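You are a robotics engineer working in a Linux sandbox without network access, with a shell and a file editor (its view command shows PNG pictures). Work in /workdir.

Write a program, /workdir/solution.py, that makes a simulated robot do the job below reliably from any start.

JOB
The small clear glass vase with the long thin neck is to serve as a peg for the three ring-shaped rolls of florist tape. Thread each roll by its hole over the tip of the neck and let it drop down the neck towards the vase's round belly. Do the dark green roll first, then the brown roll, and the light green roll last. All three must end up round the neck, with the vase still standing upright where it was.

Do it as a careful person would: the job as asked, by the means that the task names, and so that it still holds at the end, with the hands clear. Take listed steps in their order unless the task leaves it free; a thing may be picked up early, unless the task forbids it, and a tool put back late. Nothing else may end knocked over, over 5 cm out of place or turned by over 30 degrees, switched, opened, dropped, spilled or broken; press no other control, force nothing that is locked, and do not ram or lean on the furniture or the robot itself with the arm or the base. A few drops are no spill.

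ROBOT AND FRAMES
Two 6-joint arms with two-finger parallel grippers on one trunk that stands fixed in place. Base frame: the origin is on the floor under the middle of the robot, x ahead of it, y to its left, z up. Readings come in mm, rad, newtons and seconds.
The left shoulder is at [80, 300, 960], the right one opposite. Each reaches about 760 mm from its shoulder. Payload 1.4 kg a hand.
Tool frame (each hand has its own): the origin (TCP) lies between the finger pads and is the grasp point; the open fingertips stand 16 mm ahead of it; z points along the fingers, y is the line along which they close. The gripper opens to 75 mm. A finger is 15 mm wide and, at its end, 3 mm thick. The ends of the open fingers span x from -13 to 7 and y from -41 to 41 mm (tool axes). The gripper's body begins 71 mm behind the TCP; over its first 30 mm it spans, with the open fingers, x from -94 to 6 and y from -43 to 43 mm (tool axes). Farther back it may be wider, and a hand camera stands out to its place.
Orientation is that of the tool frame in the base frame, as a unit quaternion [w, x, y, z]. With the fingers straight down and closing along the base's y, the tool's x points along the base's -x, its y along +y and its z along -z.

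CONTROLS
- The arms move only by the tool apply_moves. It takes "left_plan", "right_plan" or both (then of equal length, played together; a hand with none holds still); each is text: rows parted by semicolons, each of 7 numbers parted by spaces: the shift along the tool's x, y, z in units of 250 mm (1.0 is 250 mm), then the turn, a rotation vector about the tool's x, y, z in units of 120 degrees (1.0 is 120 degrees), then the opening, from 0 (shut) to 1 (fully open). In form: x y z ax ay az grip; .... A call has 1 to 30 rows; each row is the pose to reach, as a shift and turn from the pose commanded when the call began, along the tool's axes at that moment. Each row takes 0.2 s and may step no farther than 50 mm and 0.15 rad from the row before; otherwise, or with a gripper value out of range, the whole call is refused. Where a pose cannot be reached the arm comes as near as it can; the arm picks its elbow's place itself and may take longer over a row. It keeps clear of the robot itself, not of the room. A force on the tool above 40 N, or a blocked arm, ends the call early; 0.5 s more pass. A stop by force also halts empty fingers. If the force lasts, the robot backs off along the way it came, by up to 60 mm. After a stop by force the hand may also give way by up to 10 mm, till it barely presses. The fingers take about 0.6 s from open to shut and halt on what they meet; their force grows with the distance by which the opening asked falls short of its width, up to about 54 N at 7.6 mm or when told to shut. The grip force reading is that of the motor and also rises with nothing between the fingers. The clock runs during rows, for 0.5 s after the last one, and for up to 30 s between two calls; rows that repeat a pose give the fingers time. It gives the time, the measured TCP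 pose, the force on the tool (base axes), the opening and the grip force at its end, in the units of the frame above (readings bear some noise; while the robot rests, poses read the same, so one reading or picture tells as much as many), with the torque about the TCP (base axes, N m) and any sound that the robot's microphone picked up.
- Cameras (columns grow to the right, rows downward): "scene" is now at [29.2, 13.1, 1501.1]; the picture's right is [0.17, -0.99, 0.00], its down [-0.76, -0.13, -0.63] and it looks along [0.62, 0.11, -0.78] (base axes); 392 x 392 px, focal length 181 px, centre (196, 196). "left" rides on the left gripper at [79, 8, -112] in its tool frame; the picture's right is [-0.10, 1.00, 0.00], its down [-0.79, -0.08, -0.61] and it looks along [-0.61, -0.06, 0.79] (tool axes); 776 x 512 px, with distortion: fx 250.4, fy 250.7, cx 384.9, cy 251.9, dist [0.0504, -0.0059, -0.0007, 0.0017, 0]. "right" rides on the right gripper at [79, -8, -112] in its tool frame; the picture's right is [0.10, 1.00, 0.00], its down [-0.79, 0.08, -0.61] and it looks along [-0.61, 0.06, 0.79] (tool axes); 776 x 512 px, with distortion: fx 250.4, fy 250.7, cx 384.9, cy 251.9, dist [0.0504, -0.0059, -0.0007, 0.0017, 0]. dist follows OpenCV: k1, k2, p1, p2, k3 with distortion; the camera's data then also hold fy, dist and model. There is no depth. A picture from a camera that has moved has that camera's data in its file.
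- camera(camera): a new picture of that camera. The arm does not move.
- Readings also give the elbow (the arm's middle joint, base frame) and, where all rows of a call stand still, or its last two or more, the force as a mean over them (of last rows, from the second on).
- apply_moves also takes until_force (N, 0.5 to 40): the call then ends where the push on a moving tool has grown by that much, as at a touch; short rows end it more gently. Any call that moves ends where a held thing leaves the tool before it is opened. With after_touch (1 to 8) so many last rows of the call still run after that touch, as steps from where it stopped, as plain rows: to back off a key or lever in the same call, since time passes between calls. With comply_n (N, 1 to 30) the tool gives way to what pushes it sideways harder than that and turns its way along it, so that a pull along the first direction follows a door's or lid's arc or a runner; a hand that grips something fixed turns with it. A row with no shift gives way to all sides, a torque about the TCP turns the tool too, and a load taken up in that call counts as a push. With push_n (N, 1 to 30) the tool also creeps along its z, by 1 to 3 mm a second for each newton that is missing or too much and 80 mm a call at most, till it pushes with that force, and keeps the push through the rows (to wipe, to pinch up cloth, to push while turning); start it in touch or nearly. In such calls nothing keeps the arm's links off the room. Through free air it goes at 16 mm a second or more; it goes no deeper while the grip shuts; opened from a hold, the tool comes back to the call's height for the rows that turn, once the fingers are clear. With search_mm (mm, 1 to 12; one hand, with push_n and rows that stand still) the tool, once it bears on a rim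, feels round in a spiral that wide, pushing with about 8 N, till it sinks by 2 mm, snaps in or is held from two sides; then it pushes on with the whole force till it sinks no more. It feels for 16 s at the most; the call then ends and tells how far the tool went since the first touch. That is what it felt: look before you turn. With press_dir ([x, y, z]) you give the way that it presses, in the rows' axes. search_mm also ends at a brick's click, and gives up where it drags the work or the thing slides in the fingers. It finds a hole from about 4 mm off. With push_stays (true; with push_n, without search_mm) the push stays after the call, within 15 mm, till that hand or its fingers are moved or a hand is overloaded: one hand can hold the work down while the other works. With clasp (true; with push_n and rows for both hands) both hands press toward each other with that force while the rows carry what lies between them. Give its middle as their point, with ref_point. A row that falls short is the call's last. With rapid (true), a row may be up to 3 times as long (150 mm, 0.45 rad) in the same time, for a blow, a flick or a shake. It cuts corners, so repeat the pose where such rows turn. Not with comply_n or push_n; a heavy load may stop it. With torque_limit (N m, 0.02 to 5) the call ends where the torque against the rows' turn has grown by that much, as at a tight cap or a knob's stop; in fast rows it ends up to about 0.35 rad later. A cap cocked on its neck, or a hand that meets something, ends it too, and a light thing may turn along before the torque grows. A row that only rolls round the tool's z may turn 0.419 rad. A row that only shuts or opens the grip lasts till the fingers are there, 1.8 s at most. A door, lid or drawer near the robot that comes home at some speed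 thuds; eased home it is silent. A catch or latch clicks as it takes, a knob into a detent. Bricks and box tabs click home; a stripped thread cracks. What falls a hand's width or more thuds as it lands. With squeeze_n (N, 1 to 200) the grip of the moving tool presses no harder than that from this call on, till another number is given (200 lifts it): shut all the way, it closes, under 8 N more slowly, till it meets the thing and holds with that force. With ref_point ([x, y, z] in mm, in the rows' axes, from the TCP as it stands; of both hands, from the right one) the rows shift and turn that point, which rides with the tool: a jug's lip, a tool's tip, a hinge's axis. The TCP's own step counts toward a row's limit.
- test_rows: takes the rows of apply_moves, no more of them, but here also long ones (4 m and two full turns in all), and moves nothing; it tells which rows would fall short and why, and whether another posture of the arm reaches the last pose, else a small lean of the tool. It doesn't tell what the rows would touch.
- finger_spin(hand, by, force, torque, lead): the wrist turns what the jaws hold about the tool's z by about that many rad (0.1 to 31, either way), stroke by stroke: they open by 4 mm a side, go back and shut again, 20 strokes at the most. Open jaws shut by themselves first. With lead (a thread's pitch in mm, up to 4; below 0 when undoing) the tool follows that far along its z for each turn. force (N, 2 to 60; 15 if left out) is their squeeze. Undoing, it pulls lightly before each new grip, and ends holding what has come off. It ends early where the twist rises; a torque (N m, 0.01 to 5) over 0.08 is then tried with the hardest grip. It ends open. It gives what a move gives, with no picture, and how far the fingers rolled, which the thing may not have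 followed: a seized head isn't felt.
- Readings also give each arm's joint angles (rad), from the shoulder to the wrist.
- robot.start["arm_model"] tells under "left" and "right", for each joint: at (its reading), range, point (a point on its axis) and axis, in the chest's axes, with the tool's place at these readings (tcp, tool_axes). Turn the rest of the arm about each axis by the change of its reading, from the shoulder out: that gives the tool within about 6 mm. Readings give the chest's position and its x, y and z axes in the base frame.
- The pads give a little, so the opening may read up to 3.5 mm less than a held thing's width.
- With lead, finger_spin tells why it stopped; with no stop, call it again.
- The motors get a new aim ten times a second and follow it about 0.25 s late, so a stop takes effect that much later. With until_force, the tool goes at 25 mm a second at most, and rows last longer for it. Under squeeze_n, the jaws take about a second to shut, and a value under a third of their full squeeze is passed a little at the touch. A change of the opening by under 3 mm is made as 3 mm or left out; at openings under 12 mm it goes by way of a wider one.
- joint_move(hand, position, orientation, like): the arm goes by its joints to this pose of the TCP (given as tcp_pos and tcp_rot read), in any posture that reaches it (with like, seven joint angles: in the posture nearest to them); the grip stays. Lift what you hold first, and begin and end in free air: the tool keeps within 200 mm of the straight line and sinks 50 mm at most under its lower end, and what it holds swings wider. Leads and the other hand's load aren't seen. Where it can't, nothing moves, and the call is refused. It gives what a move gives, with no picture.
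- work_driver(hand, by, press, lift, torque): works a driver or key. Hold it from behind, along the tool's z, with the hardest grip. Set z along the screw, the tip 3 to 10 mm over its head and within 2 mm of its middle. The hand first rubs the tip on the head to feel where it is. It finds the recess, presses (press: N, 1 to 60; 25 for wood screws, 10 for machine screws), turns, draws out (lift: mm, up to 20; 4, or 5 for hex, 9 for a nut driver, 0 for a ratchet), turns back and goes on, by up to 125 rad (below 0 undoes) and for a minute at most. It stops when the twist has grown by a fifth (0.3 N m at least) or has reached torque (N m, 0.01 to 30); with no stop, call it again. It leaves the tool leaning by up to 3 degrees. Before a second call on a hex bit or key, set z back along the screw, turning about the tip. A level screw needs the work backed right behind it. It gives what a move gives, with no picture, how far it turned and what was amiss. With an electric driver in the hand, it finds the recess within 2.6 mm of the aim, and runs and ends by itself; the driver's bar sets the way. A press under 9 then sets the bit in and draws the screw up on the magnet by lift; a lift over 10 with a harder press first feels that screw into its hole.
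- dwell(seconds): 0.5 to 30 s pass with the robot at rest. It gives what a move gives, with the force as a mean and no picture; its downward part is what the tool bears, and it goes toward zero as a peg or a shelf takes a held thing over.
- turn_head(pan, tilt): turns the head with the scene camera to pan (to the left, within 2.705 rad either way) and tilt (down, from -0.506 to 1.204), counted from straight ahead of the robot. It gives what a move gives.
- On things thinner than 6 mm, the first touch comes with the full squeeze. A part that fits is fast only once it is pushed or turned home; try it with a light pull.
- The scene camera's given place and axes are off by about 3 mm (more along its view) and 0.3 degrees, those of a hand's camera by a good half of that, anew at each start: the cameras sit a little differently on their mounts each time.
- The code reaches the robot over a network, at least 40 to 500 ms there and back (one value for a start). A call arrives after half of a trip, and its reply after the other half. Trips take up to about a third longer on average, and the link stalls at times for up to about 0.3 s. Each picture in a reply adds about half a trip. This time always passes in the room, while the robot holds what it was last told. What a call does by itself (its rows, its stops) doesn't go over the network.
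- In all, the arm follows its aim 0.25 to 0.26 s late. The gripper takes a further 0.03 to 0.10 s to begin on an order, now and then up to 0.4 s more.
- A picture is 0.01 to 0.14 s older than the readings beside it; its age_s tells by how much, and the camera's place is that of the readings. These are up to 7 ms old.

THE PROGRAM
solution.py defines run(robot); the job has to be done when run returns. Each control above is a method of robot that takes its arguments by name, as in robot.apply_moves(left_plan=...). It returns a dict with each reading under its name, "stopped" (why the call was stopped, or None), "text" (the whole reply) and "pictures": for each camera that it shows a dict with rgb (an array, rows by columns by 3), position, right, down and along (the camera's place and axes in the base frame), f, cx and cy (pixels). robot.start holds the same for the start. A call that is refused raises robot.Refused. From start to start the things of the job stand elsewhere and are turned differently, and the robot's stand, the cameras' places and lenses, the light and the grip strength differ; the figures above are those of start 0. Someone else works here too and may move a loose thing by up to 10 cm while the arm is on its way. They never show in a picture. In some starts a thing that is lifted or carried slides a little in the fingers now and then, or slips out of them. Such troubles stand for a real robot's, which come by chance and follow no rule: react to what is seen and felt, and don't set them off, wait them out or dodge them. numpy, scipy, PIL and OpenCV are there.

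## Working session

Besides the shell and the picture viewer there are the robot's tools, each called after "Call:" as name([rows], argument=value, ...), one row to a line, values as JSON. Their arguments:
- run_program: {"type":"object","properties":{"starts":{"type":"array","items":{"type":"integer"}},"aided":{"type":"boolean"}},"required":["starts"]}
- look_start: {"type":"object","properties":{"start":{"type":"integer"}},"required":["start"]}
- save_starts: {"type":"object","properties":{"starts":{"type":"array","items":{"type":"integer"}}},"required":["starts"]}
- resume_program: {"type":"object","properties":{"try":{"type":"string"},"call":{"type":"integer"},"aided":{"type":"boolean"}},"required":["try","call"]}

Start 0 reads:
clock: 0.0
left_tcp_pos: [305.4, 299.4, 1024.9]
left_tcp_rot: [0.0, 0.005, 1.0, 0.002]
left_wrist_force: [-0.2, -0.7, -0.3]
left_moment: [0.02, -0.01, -0.02]
left_grip_width: 75.0
left_grasp_force: 0.0
left_joint angles: [0.005, 0.079, 0.0, 1.564, 1.499, 1.574, -0.005]
left_elbow: [101.1, 299.9, 1222.9]
right_tcp_pos: [250.1, -111.6, 1027.0]
right_tcp_rot: [0.003, -0.001, 1.0, 0.002]
right_wrist_force: [0.8, -0.1, 0.2]
right_moment: [0.03, 0.01, 0.02]
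right_grip_width: 75.0
right_grasp_force: 0.1
right_joint angles: [0.679, 0.117, 0.0, 1.513, 1.504, 1.573, 0.677]
right_elbow: [98.9, -268.1, 1222.0]
chest position: [0.1, -0.1, 960.1]
chest axes: [[1.0, -0.0002, 0.0], [0.0002, 1.0, 0.0], [0.0, 0.0, 1.0]]
head pan, tilt: [0.173, 0.887]
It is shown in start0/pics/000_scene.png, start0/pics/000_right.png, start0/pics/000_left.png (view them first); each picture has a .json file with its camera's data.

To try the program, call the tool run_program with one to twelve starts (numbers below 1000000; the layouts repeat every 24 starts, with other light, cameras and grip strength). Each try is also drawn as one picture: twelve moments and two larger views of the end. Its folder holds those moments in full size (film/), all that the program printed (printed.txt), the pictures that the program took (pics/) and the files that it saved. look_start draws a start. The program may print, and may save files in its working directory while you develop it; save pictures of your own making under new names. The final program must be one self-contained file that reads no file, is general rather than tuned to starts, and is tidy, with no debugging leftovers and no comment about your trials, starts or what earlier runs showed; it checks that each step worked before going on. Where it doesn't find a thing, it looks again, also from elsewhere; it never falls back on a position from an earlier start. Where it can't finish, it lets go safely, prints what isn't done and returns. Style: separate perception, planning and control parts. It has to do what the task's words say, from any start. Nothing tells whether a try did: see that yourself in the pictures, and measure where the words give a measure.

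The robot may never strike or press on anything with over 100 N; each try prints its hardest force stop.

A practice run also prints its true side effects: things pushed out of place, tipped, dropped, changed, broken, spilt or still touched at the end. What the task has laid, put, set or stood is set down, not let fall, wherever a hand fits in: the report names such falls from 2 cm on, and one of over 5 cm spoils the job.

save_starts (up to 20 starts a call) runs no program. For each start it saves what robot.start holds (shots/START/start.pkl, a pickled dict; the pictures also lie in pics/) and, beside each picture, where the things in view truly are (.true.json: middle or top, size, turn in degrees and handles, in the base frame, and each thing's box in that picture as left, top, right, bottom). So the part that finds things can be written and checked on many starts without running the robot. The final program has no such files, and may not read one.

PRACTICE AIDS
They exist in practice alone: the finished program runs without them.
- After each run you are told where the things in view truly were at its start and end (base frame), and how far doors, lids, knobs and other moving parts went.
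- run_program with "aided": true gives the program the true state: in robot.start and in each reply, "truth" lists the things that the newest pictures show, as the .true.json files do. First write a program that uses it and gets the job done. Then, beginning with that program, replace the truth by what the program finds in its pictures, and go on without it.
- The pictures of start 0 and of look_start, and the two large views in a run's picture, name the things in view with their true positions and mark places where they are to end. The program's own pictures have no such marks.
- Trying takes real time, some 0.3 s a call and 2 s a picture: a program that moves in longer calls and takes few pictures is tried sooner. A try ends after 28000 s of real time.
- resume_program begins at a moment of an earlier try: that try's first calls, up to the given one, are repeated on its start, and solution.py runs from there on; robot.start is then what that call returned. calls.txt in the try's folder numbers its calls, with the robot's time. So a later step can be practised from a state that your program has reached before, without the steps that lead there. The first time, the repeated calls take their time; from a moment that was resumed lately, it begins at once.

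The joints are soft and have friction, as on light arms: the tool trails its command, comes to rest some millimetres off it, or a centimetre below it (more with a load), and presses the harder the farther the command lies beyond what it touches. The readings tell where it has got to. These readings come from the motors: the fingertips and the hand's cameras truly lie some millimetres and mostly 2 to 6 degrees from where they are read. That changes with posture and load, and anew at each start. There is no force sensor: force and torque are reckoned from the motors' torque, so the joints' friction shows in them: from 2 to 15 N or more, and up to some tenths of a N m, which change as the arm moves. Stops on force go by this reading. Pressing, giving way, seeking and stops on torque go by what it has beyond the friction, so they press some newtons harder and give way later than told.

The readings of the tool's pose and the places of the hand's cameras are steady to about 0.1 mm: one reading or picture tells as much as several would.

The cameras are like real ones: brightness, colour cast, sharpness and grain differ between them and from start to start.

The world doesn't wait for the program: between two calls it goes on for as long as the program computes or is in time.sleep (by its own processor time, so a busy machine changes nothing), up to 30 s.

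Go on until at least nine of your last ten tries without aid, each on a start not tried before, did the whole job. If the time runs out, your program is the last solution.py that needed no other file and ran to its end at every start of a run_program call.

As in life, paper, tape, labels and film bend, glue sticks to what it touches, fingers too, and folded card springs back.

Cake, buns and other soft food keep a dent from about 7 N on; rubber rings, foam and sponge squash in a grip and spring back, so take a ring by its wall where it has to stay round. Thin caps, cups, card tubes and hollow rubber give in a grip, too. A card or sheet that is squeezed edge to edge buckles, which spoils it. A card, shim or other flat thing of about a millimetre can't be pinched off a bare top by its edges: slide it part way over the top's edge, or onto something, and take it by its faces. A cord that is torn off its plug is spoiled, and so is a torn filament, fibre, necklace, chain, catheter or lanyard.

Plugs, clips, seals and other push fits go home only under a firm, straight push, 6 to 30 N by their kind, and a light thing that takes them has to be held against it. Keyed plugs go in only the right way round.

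```bash
cd /workdir; ls -laR . | head -50; cat start0/pics/*.json; nproc; free -g; python3 -V; pip list 2>/dev/null
```

```text
.:
total 16
drwxr-xr-x  4 agent agent 4096 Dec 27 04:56 .
drwxr-xr-x 22 root  root  4096 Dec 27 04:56 ..
drwxr-xr-x  2 agent agent 4096 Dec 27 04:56 pics
drwxr-xr-x  3 agent agent 4096 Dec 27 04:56 start0

./pics:
total 8
drwxr-xr-x 2 agent agent 4096 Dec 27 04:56 .
drwxr-xr-x 4 agent agent 4096 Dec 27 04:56 ..

./start0:
total 12
drwxr-xr-x 3 agent agent 4096 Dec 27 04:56 .
drwxr-xr-x 4 agent agent 4096 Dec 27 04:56 ..
drwxr-xr-x 2 agent agent 4096 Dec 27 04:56 pics

./start0/pics:
total 1176
drwxr-xr-x 2 agent agent   4096 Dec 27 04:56 .
drwxr-xr-x 3 agent agent   4096 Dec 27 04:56 ..
-rw-r--r-- 1 agent agent    275 Jan  1  1970 000_left.json
-rw-r--r-- 1 agent agent 460056 Jan  1  1970 000_left.png
-rw-r--r-- 1 agent agent    276 Jan  1  1970 000_right.json
-rw-r--r-- 1 agent agent 465895 Jan  1  1970 000_right.png
-rw-r--r-- 1 agent agent    194 Jan  1  1970 000_scene.json
-rw-r--r-- 1 agent agent 250853 Jan  1  1970 000_scene.png
{"position": [227.1, 307.7, 1137.4], "right": [0.1075, 0.9942, 0.0038], "down": [0.7869, -0.0874, 0.6109], "along": [0.6077, -0.0627, -0.7917], "f": 250.4, "cx": 384.9, "cy": 251.9, "fy": 250.7, "dist": [0.0504, -0.0059, -0.0007, 0.0017, 0], "model": "radial", "age_s": 0.03}{"position": [170.2, -119.3, 1139.0], "right": [-0.0979, 0.9951, 0.0024], "down": [0.7831, 0.0755, 0.6173], "along": [0.6141, 0.0624, -0.7868], "f": 250.4, "cx": 384.9, "cy": 251.9, "fy": 250.7, "dist": [0.0504, -0.0059, -0.0007, 0.0017, 0], "model": "radial", "age_s": 0.052}{"position": [29.2, 13.1, 1501.1], "right": [0.1711, -0.9852, 0.0], "down": [-0.7636, -0.1326, -0.6319], "along": [0.6226, 0.1081, -0.7751], "f": 181.3, "cx": 196.0, "cy":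 196.0, "age_s": 0.036}2
               total        used        free      shared  buff/cache   available
Mem:               3           0           3           0           0           3
Swap:              0           0           0
Python 3.13.15
```

View /workdir/start0/pics/000_scene.png

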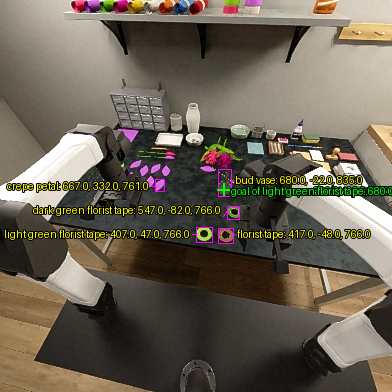

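View /workdir/start0/pics/000_right.png

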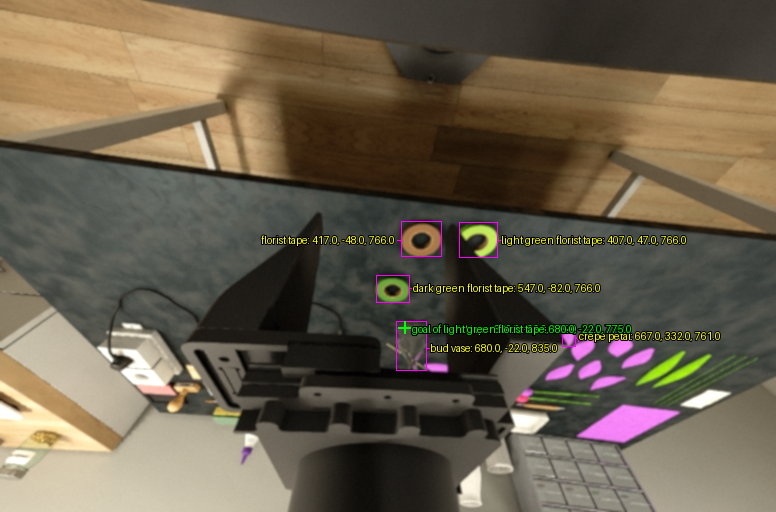

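View /workdir/start0/pics/000_left.png

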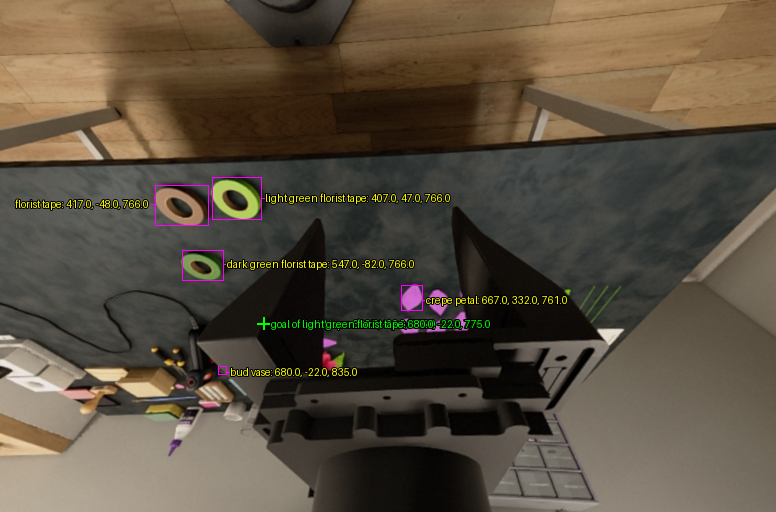

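Call:
save_starts(starts=[0,1,2,3,4,5,6,7,8,9,10,11])

```text
shots/0: start.pkl, pics/000_scene.true.json, pics/000_right.true.json, pics/000_left.true.json
shots/1: start.pkl, pics/000_scene.true.json, pics/000_right.true.json, pics/000_left.true.json
shots/2: start.pkl, pics/000_scene.true.json, pics/000_right.true.json, pics/000_left.true.json
shots/3: start.pkl, pics/000_scene.true.json, pics/000_right.true.json, pics/000_left.true.json
shots/4: start.pkl, pics/000_scene.true.json, pics/000_right.true.json, pics/000_left.true.json
shots/5: start.pkl, pics/000_scene.true.json, pics/000_right.true.json, pics/000_left.true.json
shots/6: start.pkl, pics/000_scene.true.json, pics/000_right.true.json, pics/000_left.true.json
shots/7: start.pkl, pics/000_scene.true.json, pics/000_right.true.json, pics/000_left.true.json
shots/8: start.pkl, pics/000_scene.true.json, pics/000_right.true.json, pics/000_left.true.json
shots/9: start.pkl, pics/000_scene.true.json, pics/000_right.true.json, pics/000_left.true.json
shots/10: start.pkl, pics/000_scene.true.json, pics/000_right.true.json, pics/000_left.true.json
shots/11: start.pkl, pics/000_scene.true.json, pics/000_right.true.json, pics/000_left.true.json
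```

```bash
cd /workdir; ls -R shots | head -40; ls pics | head; python3 -c "
import numpy, scipy, cv2, PIL; print(numpy.__version__, scipy.__version__, cv2.__version__, PIL.__version__)
import matplotlib; print(matplotlib.__version__)"
```

```text
shots:
0
1
10
11
2
3
4
5
6
7
8
9

shots/0:
pics
start.pkl

shots/0/pics:
000_left.json
000_left.png
000_left.true.json
000_right.json
000_right.png
000_right.true.json
000_scene.json
000_scene.png
000_scene.true.json

shots/1:
pics
start.pkl

shots/1/pics:
000_left.json
000_left.png
000_left.true.json
000_right.json
000_right.png
000_right.true.json
2.3.5 1.16.1 4.12.0 12.3.0Traceback (most recent call last):
  File "<string>", line 3, in <module>
    import matplotlib; print(matplotlib.__version__)
    ^^^^^^^^^^^^^^^^^
ModuleNotFoundError: No module named 'matplotlib'
```

Call:
save_starts(starts=[12,13,14,15,16,17,18,19,20,21,22,23,24,25,26,27,28,29,30,31])

```text
shots/12: start.pkl, pics/000_scene.true.json, pics/000_right.true.json, pics/000_left.true.json
shots/13: start.pkl, pics/000_scene.true.json, pics/000_right.true.json, pics/000_left.true.json
shots/14: start.pkl, pics/000_scene.true.json, pics/000_right.true.json, pics/000_left.true.json
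shots/15: start.pkl, pics/000_scene.true.json, pics/000_right.true.json, pics/000_left.true.json
shots/16: start.pkl, pics/000_scene.true.json, pics/000_right.true.json, pics/000_left.true.json
shots/17: start.pkl, pics/000_scene.true.json, pics/000_right.true.json, pics/000_left.true.json
shots/18: start.pkl, pics/000_scene.true.json, pics/000_right.true.json, pics/000_left.true.json
shots/19: start.pkl, pics/000_scene.true.json, pics/000_right.true.json, pics/000_left.true.json
shots/20: start.pkl, pics/000_scene.true.json, pics/000_right.true.json, pics/000_left.true.json
shots/21: start.pkl, pics/000_scene.true.json, pics/000_right.true.json, pics/000_left.true.json
shots/22: start.pkl, pics/000_scene.true.json, pics/000_right.true.json, pics/000_left.true.json
shots/23: start.pkl, pics/000_scene.true.json, pics/000_right.true.json, pics/000_left.true.json
shots/24: start.pkl, pics/000_scene.true.json, pics/000_right.true.json, pics/000_left.true.json
shots/25: start.pkl, pics/000_scene.true.json, pics/000_right.true.json, pics/000_left.true.json
shots/26: start.pkl, pics/000_scene.true.json, pics/000_right.true.json, pics/000_left.true.json
shots/27: start.pkl, pics/000_scene.true.json, pics/000_right.true.json, pics/000_left.true.json
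shots/28: start.pkl, pics/000_scene.true.json, pics/000_right.true.json, pics/000_left.true.json
shots/29: start.pkl, pics/000_scene.true.json, pics/000_right.true.json, pics/000_left.true.json
shots/30: start.pkl, pics/000_scene.true.json, pics/000_right.true.json, pics/000_left.true.json
shots/31: start.pkl, pics/000_scene.true.json, pics/000_right.true.json, pics/000_left.true.json
```

```bash
cd /workdir; cat shots/0/pics/000_scene.true.json; echo; python3 -c "
import pickle, numpy as np
s=pickle.load(open('shots/0/start.pkl','rb'))
for k,v in s.items():
    if k=='pictures':
        for c,p in v.items():
            print(c,{a:(b.shape if a=='rgb' else b) for a,b in p.items()})
    else: print(k,repr(v))
"
```

```text
{"time_s": 0.0, "things": [{"name": "dark green florist tape", "centre": [547.0, -82.0, 766.0], "size": [68.0, 68.0, 12.0], "yaw": 172.0, "tilt": 0, "foot_top_z": [760.0, 772.0], "box": [227, 206, 239, 219]}, {"name": "bud vase", "centre": [680.0, -22.0, 835.0], "size": [69.0, 69.0, 150.0], "yaw": 40.0, "tilt": 0, "foot_top_z": [760.0, 910.0], "box": [218, 169, 231, 196]}, {"name": "florist tape", "centre": [417.0, -48.0, 766.0], "size": [68.0, 68.0, 12.0], "yaw": -52.0, "tilt": 0, "foot_top_z": [760.0, 772.0], "box": [218, 228, 233, 243]}, {"name": "light green florist tape", "centre": [407.0, 47.0, 766.0], "size": [68.0, 68.0, 12.0], "yaw": 88.0, "tilt": 0, "foot_top_z": [760.0, 772.0], "box": [196, 227, 212, 242]}, {"name": "crepe petal", "centre": [667.0, 332.0, 761.0], "corners": [[711.0, 325.0, 760.0], [624.0, 344.0, 760.0], [623.0, 335.0, 760.0], [710.0, 323.0, 760.0]], "top_z": 763.0, "own_corners": [[641.0, 320.0, 762.0], [681.0, 311.0, 762.0], [687.0, 347.0, 762.0], [646.0, 352.0, 761.0]], "lies_open": 1.0, "box": [155, 179, 164, 191]}]}
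stopped None
text 'clock: 0.0\nleft_tcp_pos: [305.4, 299.4, 1024.9]\nleft_tcp_rot: [0.0, 0.005, 1.0, 0.002]\nleft_wrist_force: [-0.2, -0.7, -0.3]\nleft_moment: [0.02, -0.01, -0.02]\nleft_grip_width: 75.0\nleft_grasp_force: 0.0\nleft_joint angles: [0.005, 0.079, 0.0, 1.564, 1.499, 1.574, -0.005]\nleft_elbow: [101.1, 299.9, 1222.9]\nright_tcp_pos: [250.1, -111.6, 1027.0]\nright_tcp_rot: [0.003, -0.001, 1.0, 0.002]\nright_wrist_force: [0.8, -0.1, 0.2]\nright_moment: [0.03, 0.01, 0.02]\nright_grip_width: 75.0\nright_grasp_force: 0.1\nright_joint angles: [0.679, 0.117, 0.0, 1.513, 1.504, 1.573, 0.677]\nright_elbow: [98.9, -268.1, 1222.0]\nchest position: [0.1, -0.1, 960.1]\nchest axes: [[1.0, -0.0002, 0.0], [0.0002, 1.0, 0.0], [0.0, 0.0, 1.0]]\nhead pan, tilt: [0.173, 0.887]'
clock 0.0
left_tcp_pos [305.4, 299.4, 1024.9]
left_tcp_rot [0.0, 0.005, 1.0, 0.002]
left_wrist_force [-0.2, -0.7, -0.3]
left_moment [0.02, -0.01, -0.02]
left_grip_width 75.0
left_grasp_force 0.0
left_joint angles [0.005, 0.079, 0.0, 1.564, 1.499, 1.574, -0.005]
left_elbow [101.1, 299.9, 1222.9]
right_tcp_pos [250.1, -111.6, 1027.0]
right_tcp_rot [0.003, -0.001, 1.0, 0.002]
right_wrist_force [0.8, -0.1, 0.2]
right_moment [0.03, 0.01, 0.02]
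right_grip_width 75.0
right_grasp_force 0.1
right_joint angles [0.679, 0.117, 0.0, 1.513, 1.504, 1.573, 0.677]
right_elbow [98.9, -268.1, 1222.0]
chest position [0.1, -0.1, 960.1]
chest axes [[1.0, -0.0002, 0.0], [0.0002, 1.0, 0.0], [0.0, 0.0, 1.0]]
head pan, tilt [0.173, 0.887]
scene {'position': array([  29.2,   13.1, 1501.1]), 'right': array([ 0.1711, -0.9852,  0.    ]), 'down': array([-0.7636, -0.1326, -0.6319]), 'along': array([ 0.6226,  0.1081, -0.7751]), 'f': 181.3, 'cx': 196.0, 'cy': 196.0, 'age_s': 0.036, 'rgb': (392, 392, 3)}
right {'position': array([ 170.2, -119.3, 1139. ]), 'right': array([-0.0979,  0.9951,  0.0024]), 'down': array([0.7831, 0.0755, 0.6173]), 'along': array([ 0.6141,  0.0624, -0.7868]), 'f': 250.4, 'cx': 384.9, 'cy': 251.9, 'fy': 250.7, 'dist': array([ 0.0504, -0.0059, -0.0007,  0.0017,  0.    ]), 'model': 'radial', 'age_s': 0.052, 'rgb': (512, 776, 3)}
left {'position': array([ 227.1,  307.7, 1137.4]), 'right': array([0.1075, 0.9942, 0.0038]), 'down': array([ 0.7869, -0.0874,  0.6109]), 'along': array([ 0.6077, -0.0627, -0.7917]), 'f': 250.4, 'cx': 384.9, 'cy': 251.9, 'fy': 250.7, 'dist': array([ 0.0504, -0.0059, -0.0007,  0.0017,  0.    ]), 'model': 'radial', 'age_s': 0.03, 'rgb': (512, 776, 3)}
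arm_model {'left': {'at': [0.00471, 0.07871, 0.0, 1.56451, 1.49924, 1.57464, -0.00489], 'range': [[-2.58309, 3.01942], [-1.53589, 2.05949], [0.0, 0.0], [0.03491, 3.05433], [-1.53589, 1.53589], [0.03491, 3.10669], [-2.05949, 2.05949]], 'point': [[60.0, 300.0, -40.9], [80.0, 299.9, 0.0], [80.0, 299.9, 0.0], [100.8, 299.8, 263.2], [349.5, 298.6, 305.3], [388.9, 298.4, 231.3], [349.4, 298.8, 196.0]], 'axis': [[0.0, 0.0, -1.0], [0.0048, 1.0, 0.0], [0.0, 0.0, 0.0], [0.0048, 1.0, 0.0], [0.0048, 1.0, 0.0], [1.0, -0.0048, -0.0008], [0.0008, -0.0039, 1.0]], 'slides': [False, False, False, False, False, False, False], 'tcp': [305.3, 299.7, 65.0], 'tool_axes': [[-1.0, 0.0097, 0.0008], [0.0097, 0.9999, 0.0039], [-0.0008, 0.0039, -1.0]]}, 'right': {'at': [0.67893, 0.11641, 0.0, 1.51337, 1.50517, 1.57219, 0.67789], 'range': [[-2.58309, 3.01942], [-1.53589, 2.05949], [0.0, 0.0], [0.03491, 3.05433], [-1.53589, 1.53589], [0.03491, 3.10669], [-2.05949, 2.05949]], 'point': [[60.0, -300.0, -40.9], [75.5, -287.4, 0.0], [75.5, -287.4, 0.0], [99.4, -268.2, 262.2], [292.5, -112.4, 307.7], [323.6, -87.3, 233.9], [293.1, -112.0, 198.4]], 'axis': [[0.0, 0.0, 1.0], [-0.628, 0.7782, 0.0], [0.0, 0.0, 0.0], [-0.628, 0.7782, 0.0], [-0.628, 0.7782, 0.0], [-0.7782, -0.628, -0.0067], [0.0061, 0.0031, -1.0]], 'slides': [False, False, False, False, False, False, False], 'tcp': [249.9, -111.6, 67.1], 'tool_axes': [[-1.0, -0.0011, -0.0061], [-0.0011, 1.0, 0.0031], [0.0061, 0.0031, -1.0]]}}
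```

```bash
cd /workdir; cat > show_truth.py <<'E'
import json,glob,pickle,sys
for s in range(32):
    d={}
    for c in ['scene','left','right']:
        for t in json.load(open(f'shots/{s}/pics/000_{c}.true.json'))['things']:
            d[t['name']]=t
    st=pickle.load(open(f'shots/{s}/start.pkl','rb'))
    print(s, ' | '.join(f"{k[:7]} {v['centre']} {v.get('size')}" for k,v in sorted(d.items()) if 'petal' not in k), st['left_tcp_pos'],st['right_tcp_pos'],st['head pan, tilt'])
E
python3 show_truth.py | sed 's/\.0//g'
python3 -c "
from PIL import Image
for k in range(2):
    W=Image.new('RGB',(392*4,392*3))
    for i in range(12):
        W.paste(Image.open(f'shots/{k*12+i}/pics/000_scene.png'),(392*(i%4),392*(i//4)))
    W.save(f'/tmp/m{k}.png')
"
```

```text
0 bud vas [680, -22, 835] [69, 69, 150] | dark gr [547, -82, 766] [68, 68, 12] | florist [417, -48, 766] [68, 68, 12] | light g [407, 47, 766] [68, 68, 12] [305.4, 299.4, 1024.9] [250.1, -111.6, 1027] [0.173, 0.887]
1 bud vas [661, 79, 835] [69, 69, 150] | dark gr [499, -50, 766] [68, 68, 12] | florist [485, 78, 766] [68, 68, 12] | glue gu [718, -424, 768] None | light g [572, 225, 766] [68, 68, 12] [294.5, 158.7, 1027.2] [396.5, -299.9, 884.4] [-061, 147]
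2 bud vas [670, 4, 835] [69, 69, 150] | dark gr [569, -18, 766] [68, 68, 12] | florist [403, 30, 766] [68, 68, 12] | light g [472, 211, 766] [68, 68, 12] [281.6, 181.9, 1026.8] [253.7, -101.7, 1027.2] [058, 0.876]
3 bud vas [639, -97, 835] [69, 69, 150] | dark gr [550, -308, 766] [68, 68, 12] | florist [410, -119, 766] [68, 68, 12] | light g [539, 80, 766] [68, 68, 12] [305.5, 302.1, 1026.3] [224, -499.6, 1027] [-061, 0.84]
4 bud vas [722, 49, 835] [69, 69, 150] | dark gr [615, -144, 766] [68, 68, 12] | florist [457, -115, 766] [68, 68, 12] | light g [581, 103, 766] [68, 68, 12] [248.6, 114.6, 1027.1] [287.9, -166.9, 1027.5] [-056, 0.899]
5 bud vas [659, 2, 835] [69, 69, 150] | dark gr [536, -218, 766] [68, 68, 12] | florist [539, -54, 766] [68, 68, 12] | light g [566, 56, 766] [68, 68, 12] [261.2, 75.6, 1027.2] [242.5, -478, 1026.7] [-0.171, 133]
6 bud vas [676, 155, 835] [69, 69, 150] | dark gr [591, -93, 766] [68, 68, 12] | florist [467, 47, 766] [68, 68, 12] | light g [519, 178, 766] [68, 68, 12] [293.5, 156.2, 1027.4] [281.1, -436.1, 1022.9] [-026, 0.96]
7 bud vas [747, -80, 835] [69, 69, 150] | dark gr [600, -278, 766] [68, 68, 12] | florist [597, -94, 766] [68, 68, 12] | light g [602, 17, 766] [68, 68, 12] [305.8, 300, 1027] [232.2, -493.9, 1025.9] [002, 0.794]
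8 bud vas [734, -39, 835] [69, 69, 150] | dark gr [510, -81, 766] [68, 68, 12] | florist [539, 12, 766] [68, 68, 12] | light g [540, 225, 766] [68, 68, 12] [247.7, 112.5, 1027.6] [270.1, -451.5, 1025.1] [0.271, 0.885]
9 bud vas [632, 24, 835] [69, 69, 150] | dark gr [420, -110, 766] [68, 68, 12] | florist [520, 54, 766] [68, 68, 12] | light g [516, 190, 766] [68, 68, 12] [252.7, 105.9, 1027] [273.6, -446.9, 1024] [-084, 0.841]
10 bud vas [745, 140, 835] [69, 69, 150] | dark gr [587, -49, 766] [68, 68, 12] | florist [577, 55, 766] [68, 68, 12] | light g [597, 160, 766] [68, 68, 12] [282.8, 175.6, 1027.4] [398.7, -296.9, 884.5] [073, 0.752]
11 bud vas [711, -89, 835] [69, 69, 150] | dark gr [565, -230, 766] [68, 68, 12] | florist [521, -18, 766] [68, 68, 12] | light g [635, 77, 766] [68, 68, 12] [252.2, 103.7, 1027] [241.8, -482.1, 1026.3] [-052, 125]
12 bud vas [699, -39, 835] [69, 69, 150] | dark gr [537, -163, 766] [68, 68, 12] | florist [529, -19, 766] [68, 68, 12] | light g [594, 109, 766] [68, 68, 12] [305.8, 300.3, 1026.4] [285.7, -173.9, 1027.3] [0.101, 0.963]
13 bud vas [730, -83, 835] [69, 69, 150] | dark gr [598, -172, 766] [68, 68, 12] | florist [497, -6, 766] [68, 68, 12] | light g [610, -36, 766] [68, 68, 12] [303.3, 301.3, 1028] [242.2, -485.7, 1026.5] [058, 0.744]
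14 bud vas [737, 104, 835] [69, 69, 150] | dark gr [589, -178, 766] [68, 68, 12] | florist [490, -53, 766] [68, 68, 12] | light g [499, 103, 766] [68, 68, 12] [299.6, 148.7, 1027.1] [262.1, -466.9, 1025.9] [-0.265, 0.932]
15 bud vas [643, 54, 835] [69, 69, 150] | dark gr [463, -55, 766] [68, 68, 12] | florist [384, 69, 766] [68, 68, 12] | glue gu [718, -424, 768] None | light g [490, 157, 766] [68, 68, 12] [288.9, 166.6, 1027.3] [396.8, -302.9, 884.3] [-0.197, 149]
16 bud vas [631, -17, 835] [69, 69, 150] | dark gr [452, -154, 766] [68, 68, 12] | florist [397, 32, 766] [68, 68, 12] | light g [522, 111, 766] [68, 68, 12] [299.6, 144.9, 1027.8] [258.9, -463.6, 1026.5] [084, 0.96]
17 bud vas [731, -71, 835] [69, 69, 150] | dark gr [606, -57, 766] [68, 68, 12] | florist [487, -43, 766] [68, 68, 12] | light g [628, 33, 766] [68, 68, 12] [255.4, 93.4, 1028] [254.3, -96.5, 1027.7] [0.211, 0.986]
18 bud vas [672, -95, 835] [69, 69, 150] | dark gr [603, -202, 766] [68, 68, 12] | florist [471, -151, 766] [68, 68, 12] | light g [525, 17, 766] [68, 68, 12] [260.5, 78.6, 1027.6] [228.8, -497, 1024.8] [-0.394, 0.969]
19 bud vas [753, 50, 835] [69, 69, 150] | dark gr [645, -159, 766] [68, 68, 12] | florist [509, -103, 766] [68, 68, 12] | light g [587, 123, 766] [68, 68, 12] [260.2, 87.6, 1028] [255.4, -467.9, 1025.2] [0.218, 0.787]
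20 bud vas [741, -20, 835] [69, 69, 150] | dark gr [561, -116, 766] [68, 68, 12] | florist [455, 52, 766] [68, 68, 12] | light g [580, 65, 766] [68, 68, 12] [251, 109.9, 1027.3] [246.1, -116, 1027.6] [089, 0.852]
21 bud vas [665, -85, 835] [69, 69, 150] | dark gr [511, -175, 766] [68, 68, 12] | florist [561, -27, 766] [68, 68, 12] | light g [578, 170, 766] [68, 68, 12] [259, 88.9, 1027.6] [254.4, -474.4, 1025.8] [0.162, 175]
22 bud vas [689, -73, 835] [69, 69, 150] | dark gr [463, -168, 766] [68, 68, 12] | florist [538, -41, 766] [68, 68, 12] | light g [629, 84, 766] [68, 68, 12] [262.6, 85.4, 1027.1] [248.1, -479.8, 1026.3] [0.145, 0.956]
23 bud vas [694, 58, 835] [69, 69, 150] | dark gr [516, -102, 766] [68, 68, 12] | florist [502, 24, 766] [68, 68, 12] | light g [614, 174, 766] [68, 68, 12] [251.7, 103.9, 1027.5] [273, -449, 1024] [01, 0.935]
24 bud vas [680, -22, 835] [69, 69, 150] | dark gr [547, -82, 766] [68, 68, 12] | florist [417, -48, 766] [68, 68, 12] | light g [407, 47, 766] [68, 68, 12] [260.9, 81, 1027] [286.7, -169.1, 1027.6] [-0.305, 0.892]
25 bud vas [661, 79, 835] [69, 69, 150] | dark gr [499, -50, 766] [68, 68, 12] | florist [485, 78, 766] [68, 68, 12] | light g [572, 225, 766] [68, 68, 12] [315, 238.3, 1027] [284.6, -430.9, 1024] [044, 0.927]
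26 bud vas [670, 4, 835] [69, 69, 150] | dark gr [569, -18, 766] [68, 68, 12] | florist [403, 30, 766] [68, 68, 12] | light g [472, 211, 766] [68, 68, 12] [277.9, 186.8, 1026.9] [256.6, -90.3, 1027.3] [0.274, 165]
27 bud vas [639, -97, 835] [69, 69, 150] | dark gr [550, -308, 766] [68, 68, 12] | florist [410, -119, 766] [68, 68, 12] | light g [539, 80, 766] [68, 68, 12] [305.3, 300.2, 1026.2] [224.8, -500.2, 1025.4] [-0.274, 1]
28 bud vas [722, 49, 835] [69, 69, 150] | dark gr [615, -144, 766] [68, 68, 12] | florist [457, -115, 766] [68, 68, 12] | light g [581, 103, 766] [68, 68, 12] [256, 95.4, 1027.3] [284.5, -172.2, 1027.5] [061, 151]
29 bud vas [659, 2, 835] [69, 69, 150] | dark gr [536, -218, 766] [68, 68, 12] | florist [539, -54, 766] [68, 68, 12] | light g [566, 56, 766] [68, 68, 12] [254.4, 101.3, 1027.3] [245.9, -481.7, 1025.7] [-065, 0.707]
30 bud vas [676, 155, 835] [69, 69, 150] | dark gr [591, -93, 766] [68, 68, 12] | florist [467, 47, 766] [68, 68, 12] | light g [519, 178, 766] [68, 68, 12] [269.8, 195.7, 1027] [281.6, -436.2, 1023.7] [0.127, 145]
31 bud vas [747, -80, 835] [69, 69, 150] | dark gr [600, -278, 766] [68, 68, 12] | florist [597, -94, 766] [68, 68, 12] | light g [602, 17, 766] [68, 68, 12] [258.8, 84.3, 1028.1] [232.1, -494, 1025.8] [-033, 0.935]
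```

View /tmp/m0.png

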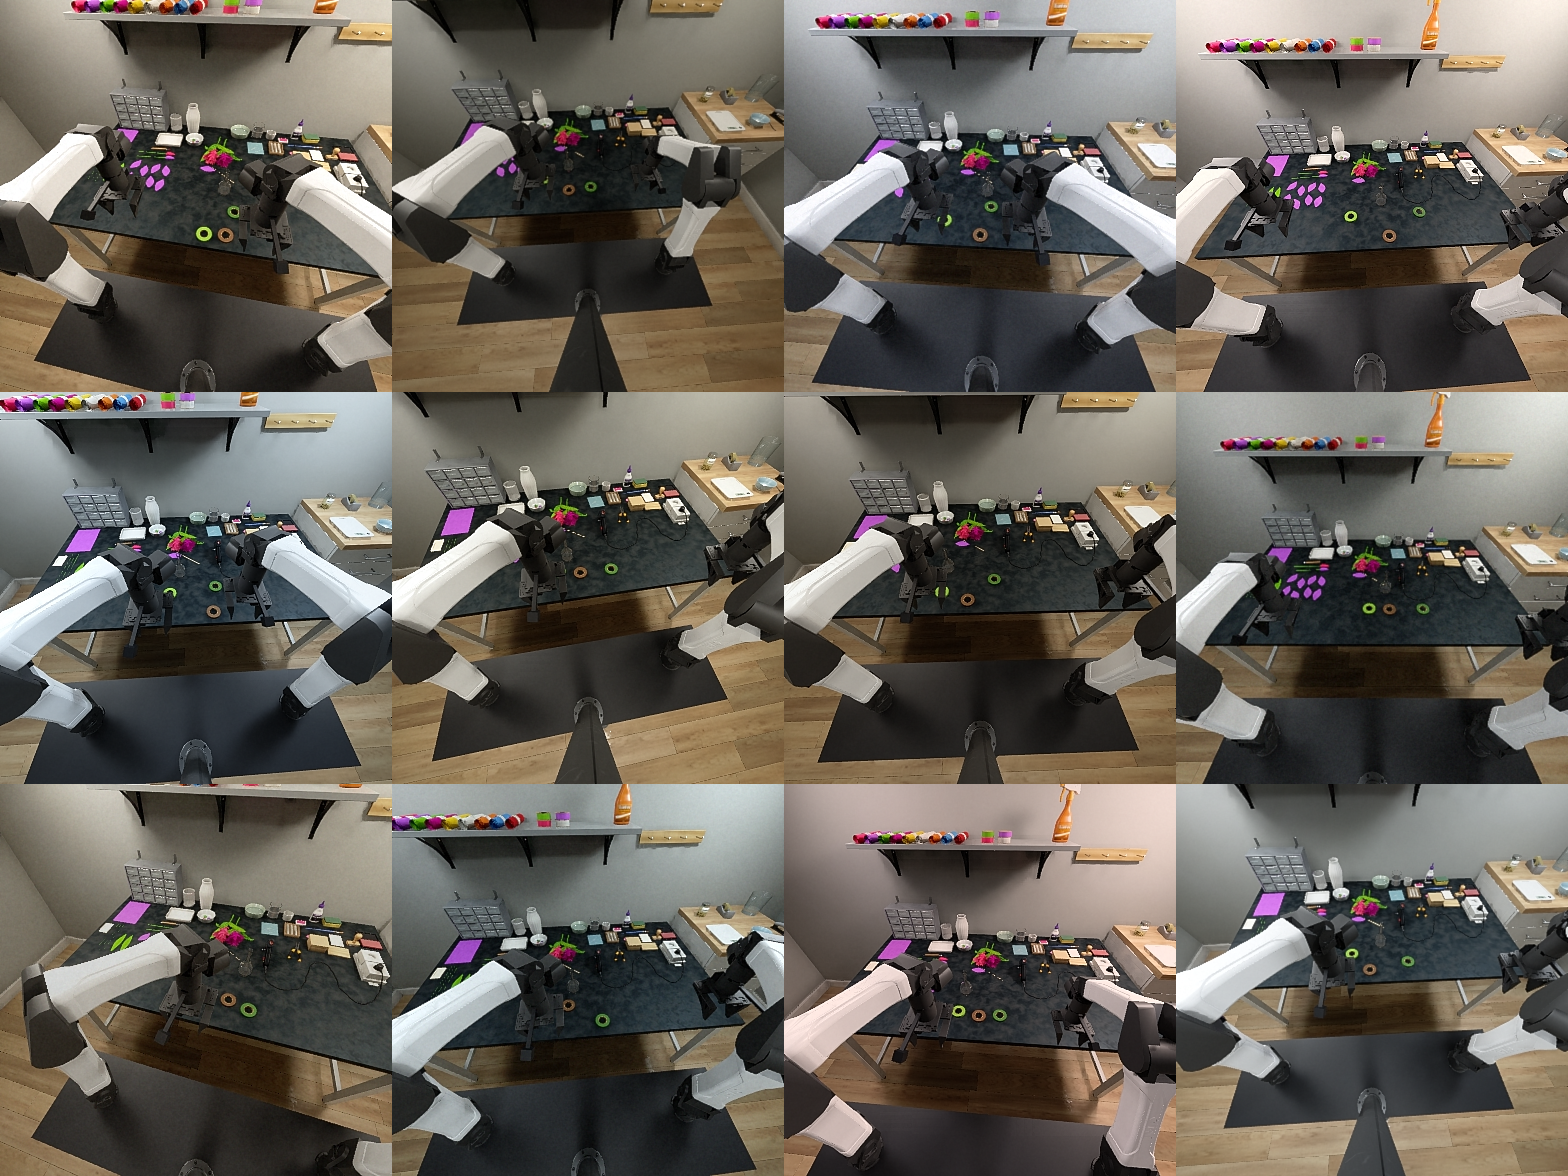

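View /tmp/m1.png

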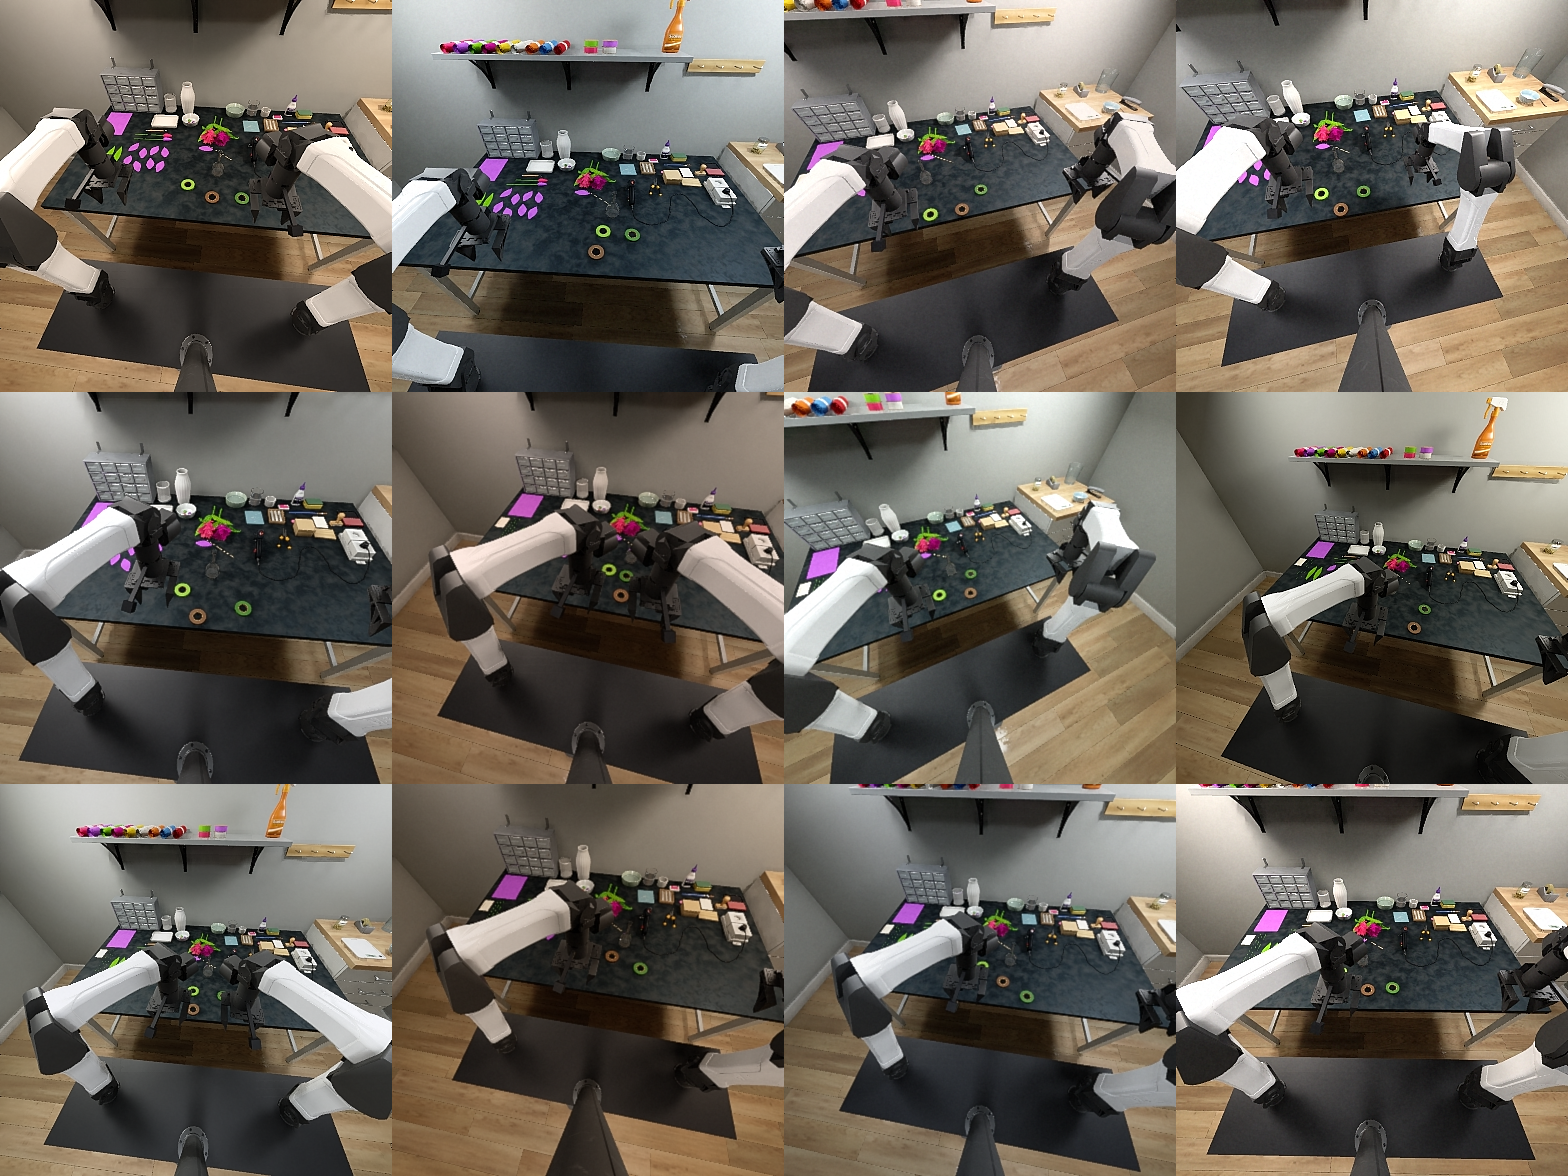

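```bash
cd /workdir; cat > /tmp/z.py <<'E'
import json
from PIL import Image
W=Image.new('RGB',(1600,1000));n=0
for s in range(32):
    for c in ['left','right']:
        for t in json.load(open(f'shots/{s}/pics/000_{c}.true.json'))['things']:
            if t['name']=='bud vase':
                b=t['box']
                if b[3]-b[1]>45 and n<15:
                    cx,cy=(b[0]+b[2])//2,(b[1]+b[3])//2
                    W.paste(Image.open(f'shots/{s}/pics/000_{c}.png').crop((cx-50,cy-50,cx+50,cy+50)).resize((320,320),Image.BICUBIC),(320*(n%5),330*(n//5)));n+=1;print(s,c,b)
W.save('/tmp/m0.png')
W=Image.new('RGB',(1600,1000));n=0
for s in range(32):
    for c in ['scene']:
        for t in json.load(open(f'shots/{s}/pics/000_{c}.true.json'))['things']:
            if t['name']=='bud vase':
                b=t['box']
                if n<15:
                    cx,cy=(b[0]+b[2])//2,(b[1]+b[3])//2
                    W.paste(Image.open(f'shots/{s}/pics/000_{c}.png').crop((cx-32,cy-32,cx+32,cy+32)).resize((320,320),Image.BICUBIC),(320*(n%5),330*(n//5)));n+=1;print(s,c,b)
W.save('/tmp/m1.png')
E
python3 /tmp/z.py
```

```text
0 right [396, 321, 426, 370]
1 left [356, 294, 387, 371]
1 right [569, 330, 694, 463]
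2 left [325, 302, 357, 363]
2 right [394, 313, 425, 374]
3 left [183, 297, 240, 376]
4 left [372, 318, 400, 368]Traceback (most recent call last):
  File "/tmp/z.py", line 8, in <module>
    b=t['box']
      ~^^^^^^^
KeyError: 'box'
```

View /tmp/m0.png

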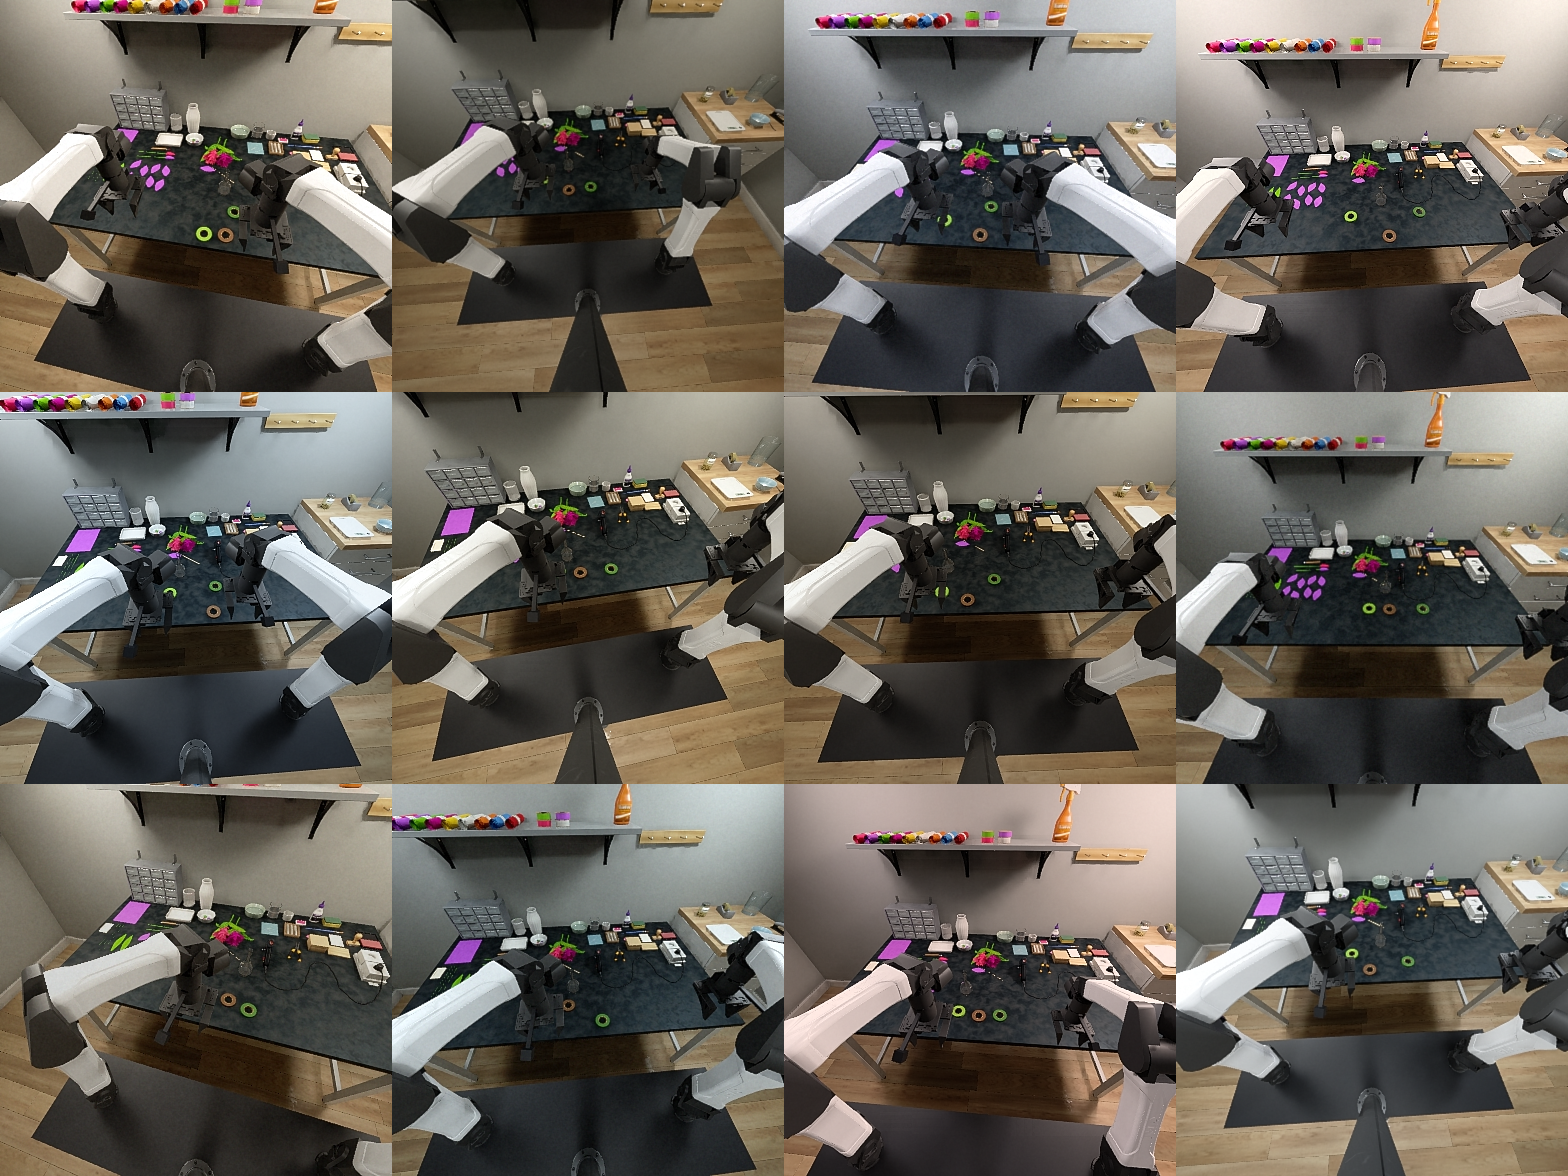

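View /tmp/m1.png

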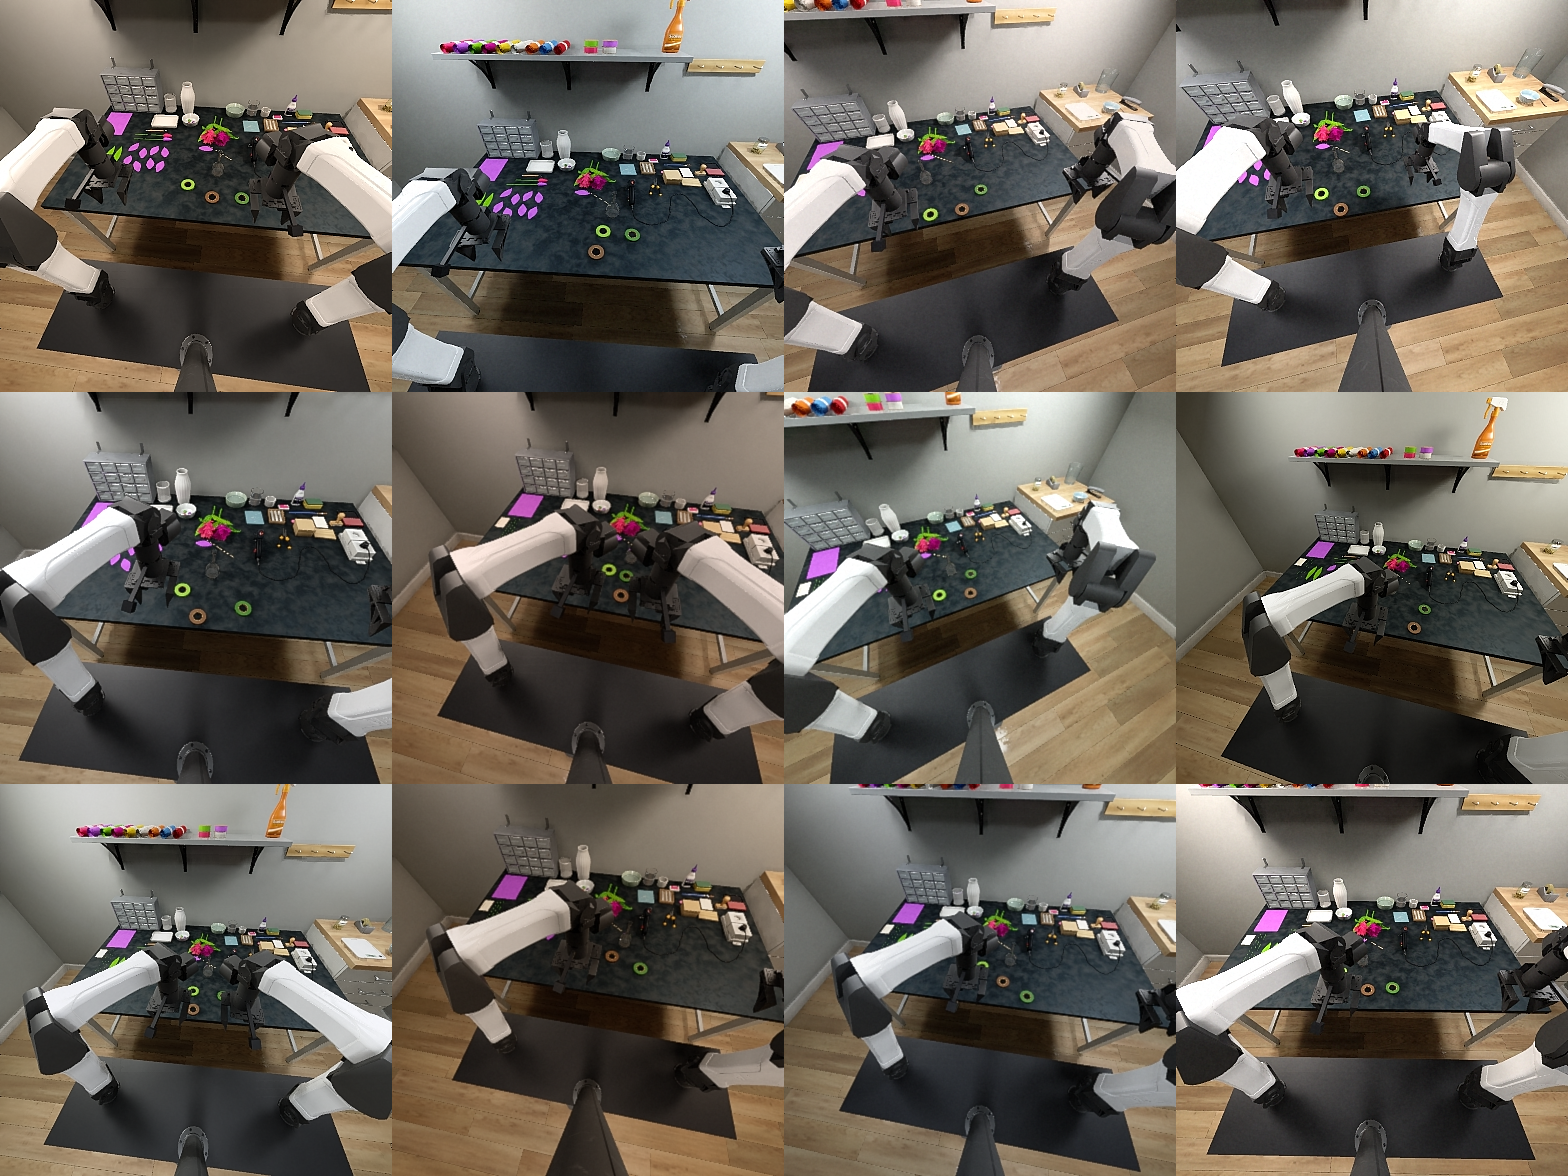

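```bash
cd /workdir; sed -i "s/if t\['name'\]=='bud vase':/if t['name']=='bud vase' and 'box' in t:/; s#/tmp/m0.png#/tmp/z0.png#; s#/tmp/m1.png#/tmp/z1.png#" /tmp/z.py; python3 /tmp/z.py | head -16
```

```text
0 right [396, 321, 426, 370]
1 left [356, 294, 387, 371]
1 right [569, 330, 694, 463]
2 left [325, 302, 357, 363]
2 right [394, 313, 425, 374]
3 left [183, 297, 240, 376]
4 left [372, 318, 400, 368]
5 left [360, 305, 391, 370]
5 right [582, 307, 659, 388]
6 left [380, 287, 411, 336]
6 right [599, 318, 686, 398]
7 right [545, 367, 577, 415]
8 right [536, 357, 577, 417]
9 left [344, 294, 375, 364]
9 right [557, 313, 632, 396]
0 scene [218, 169, 231, 196]
```

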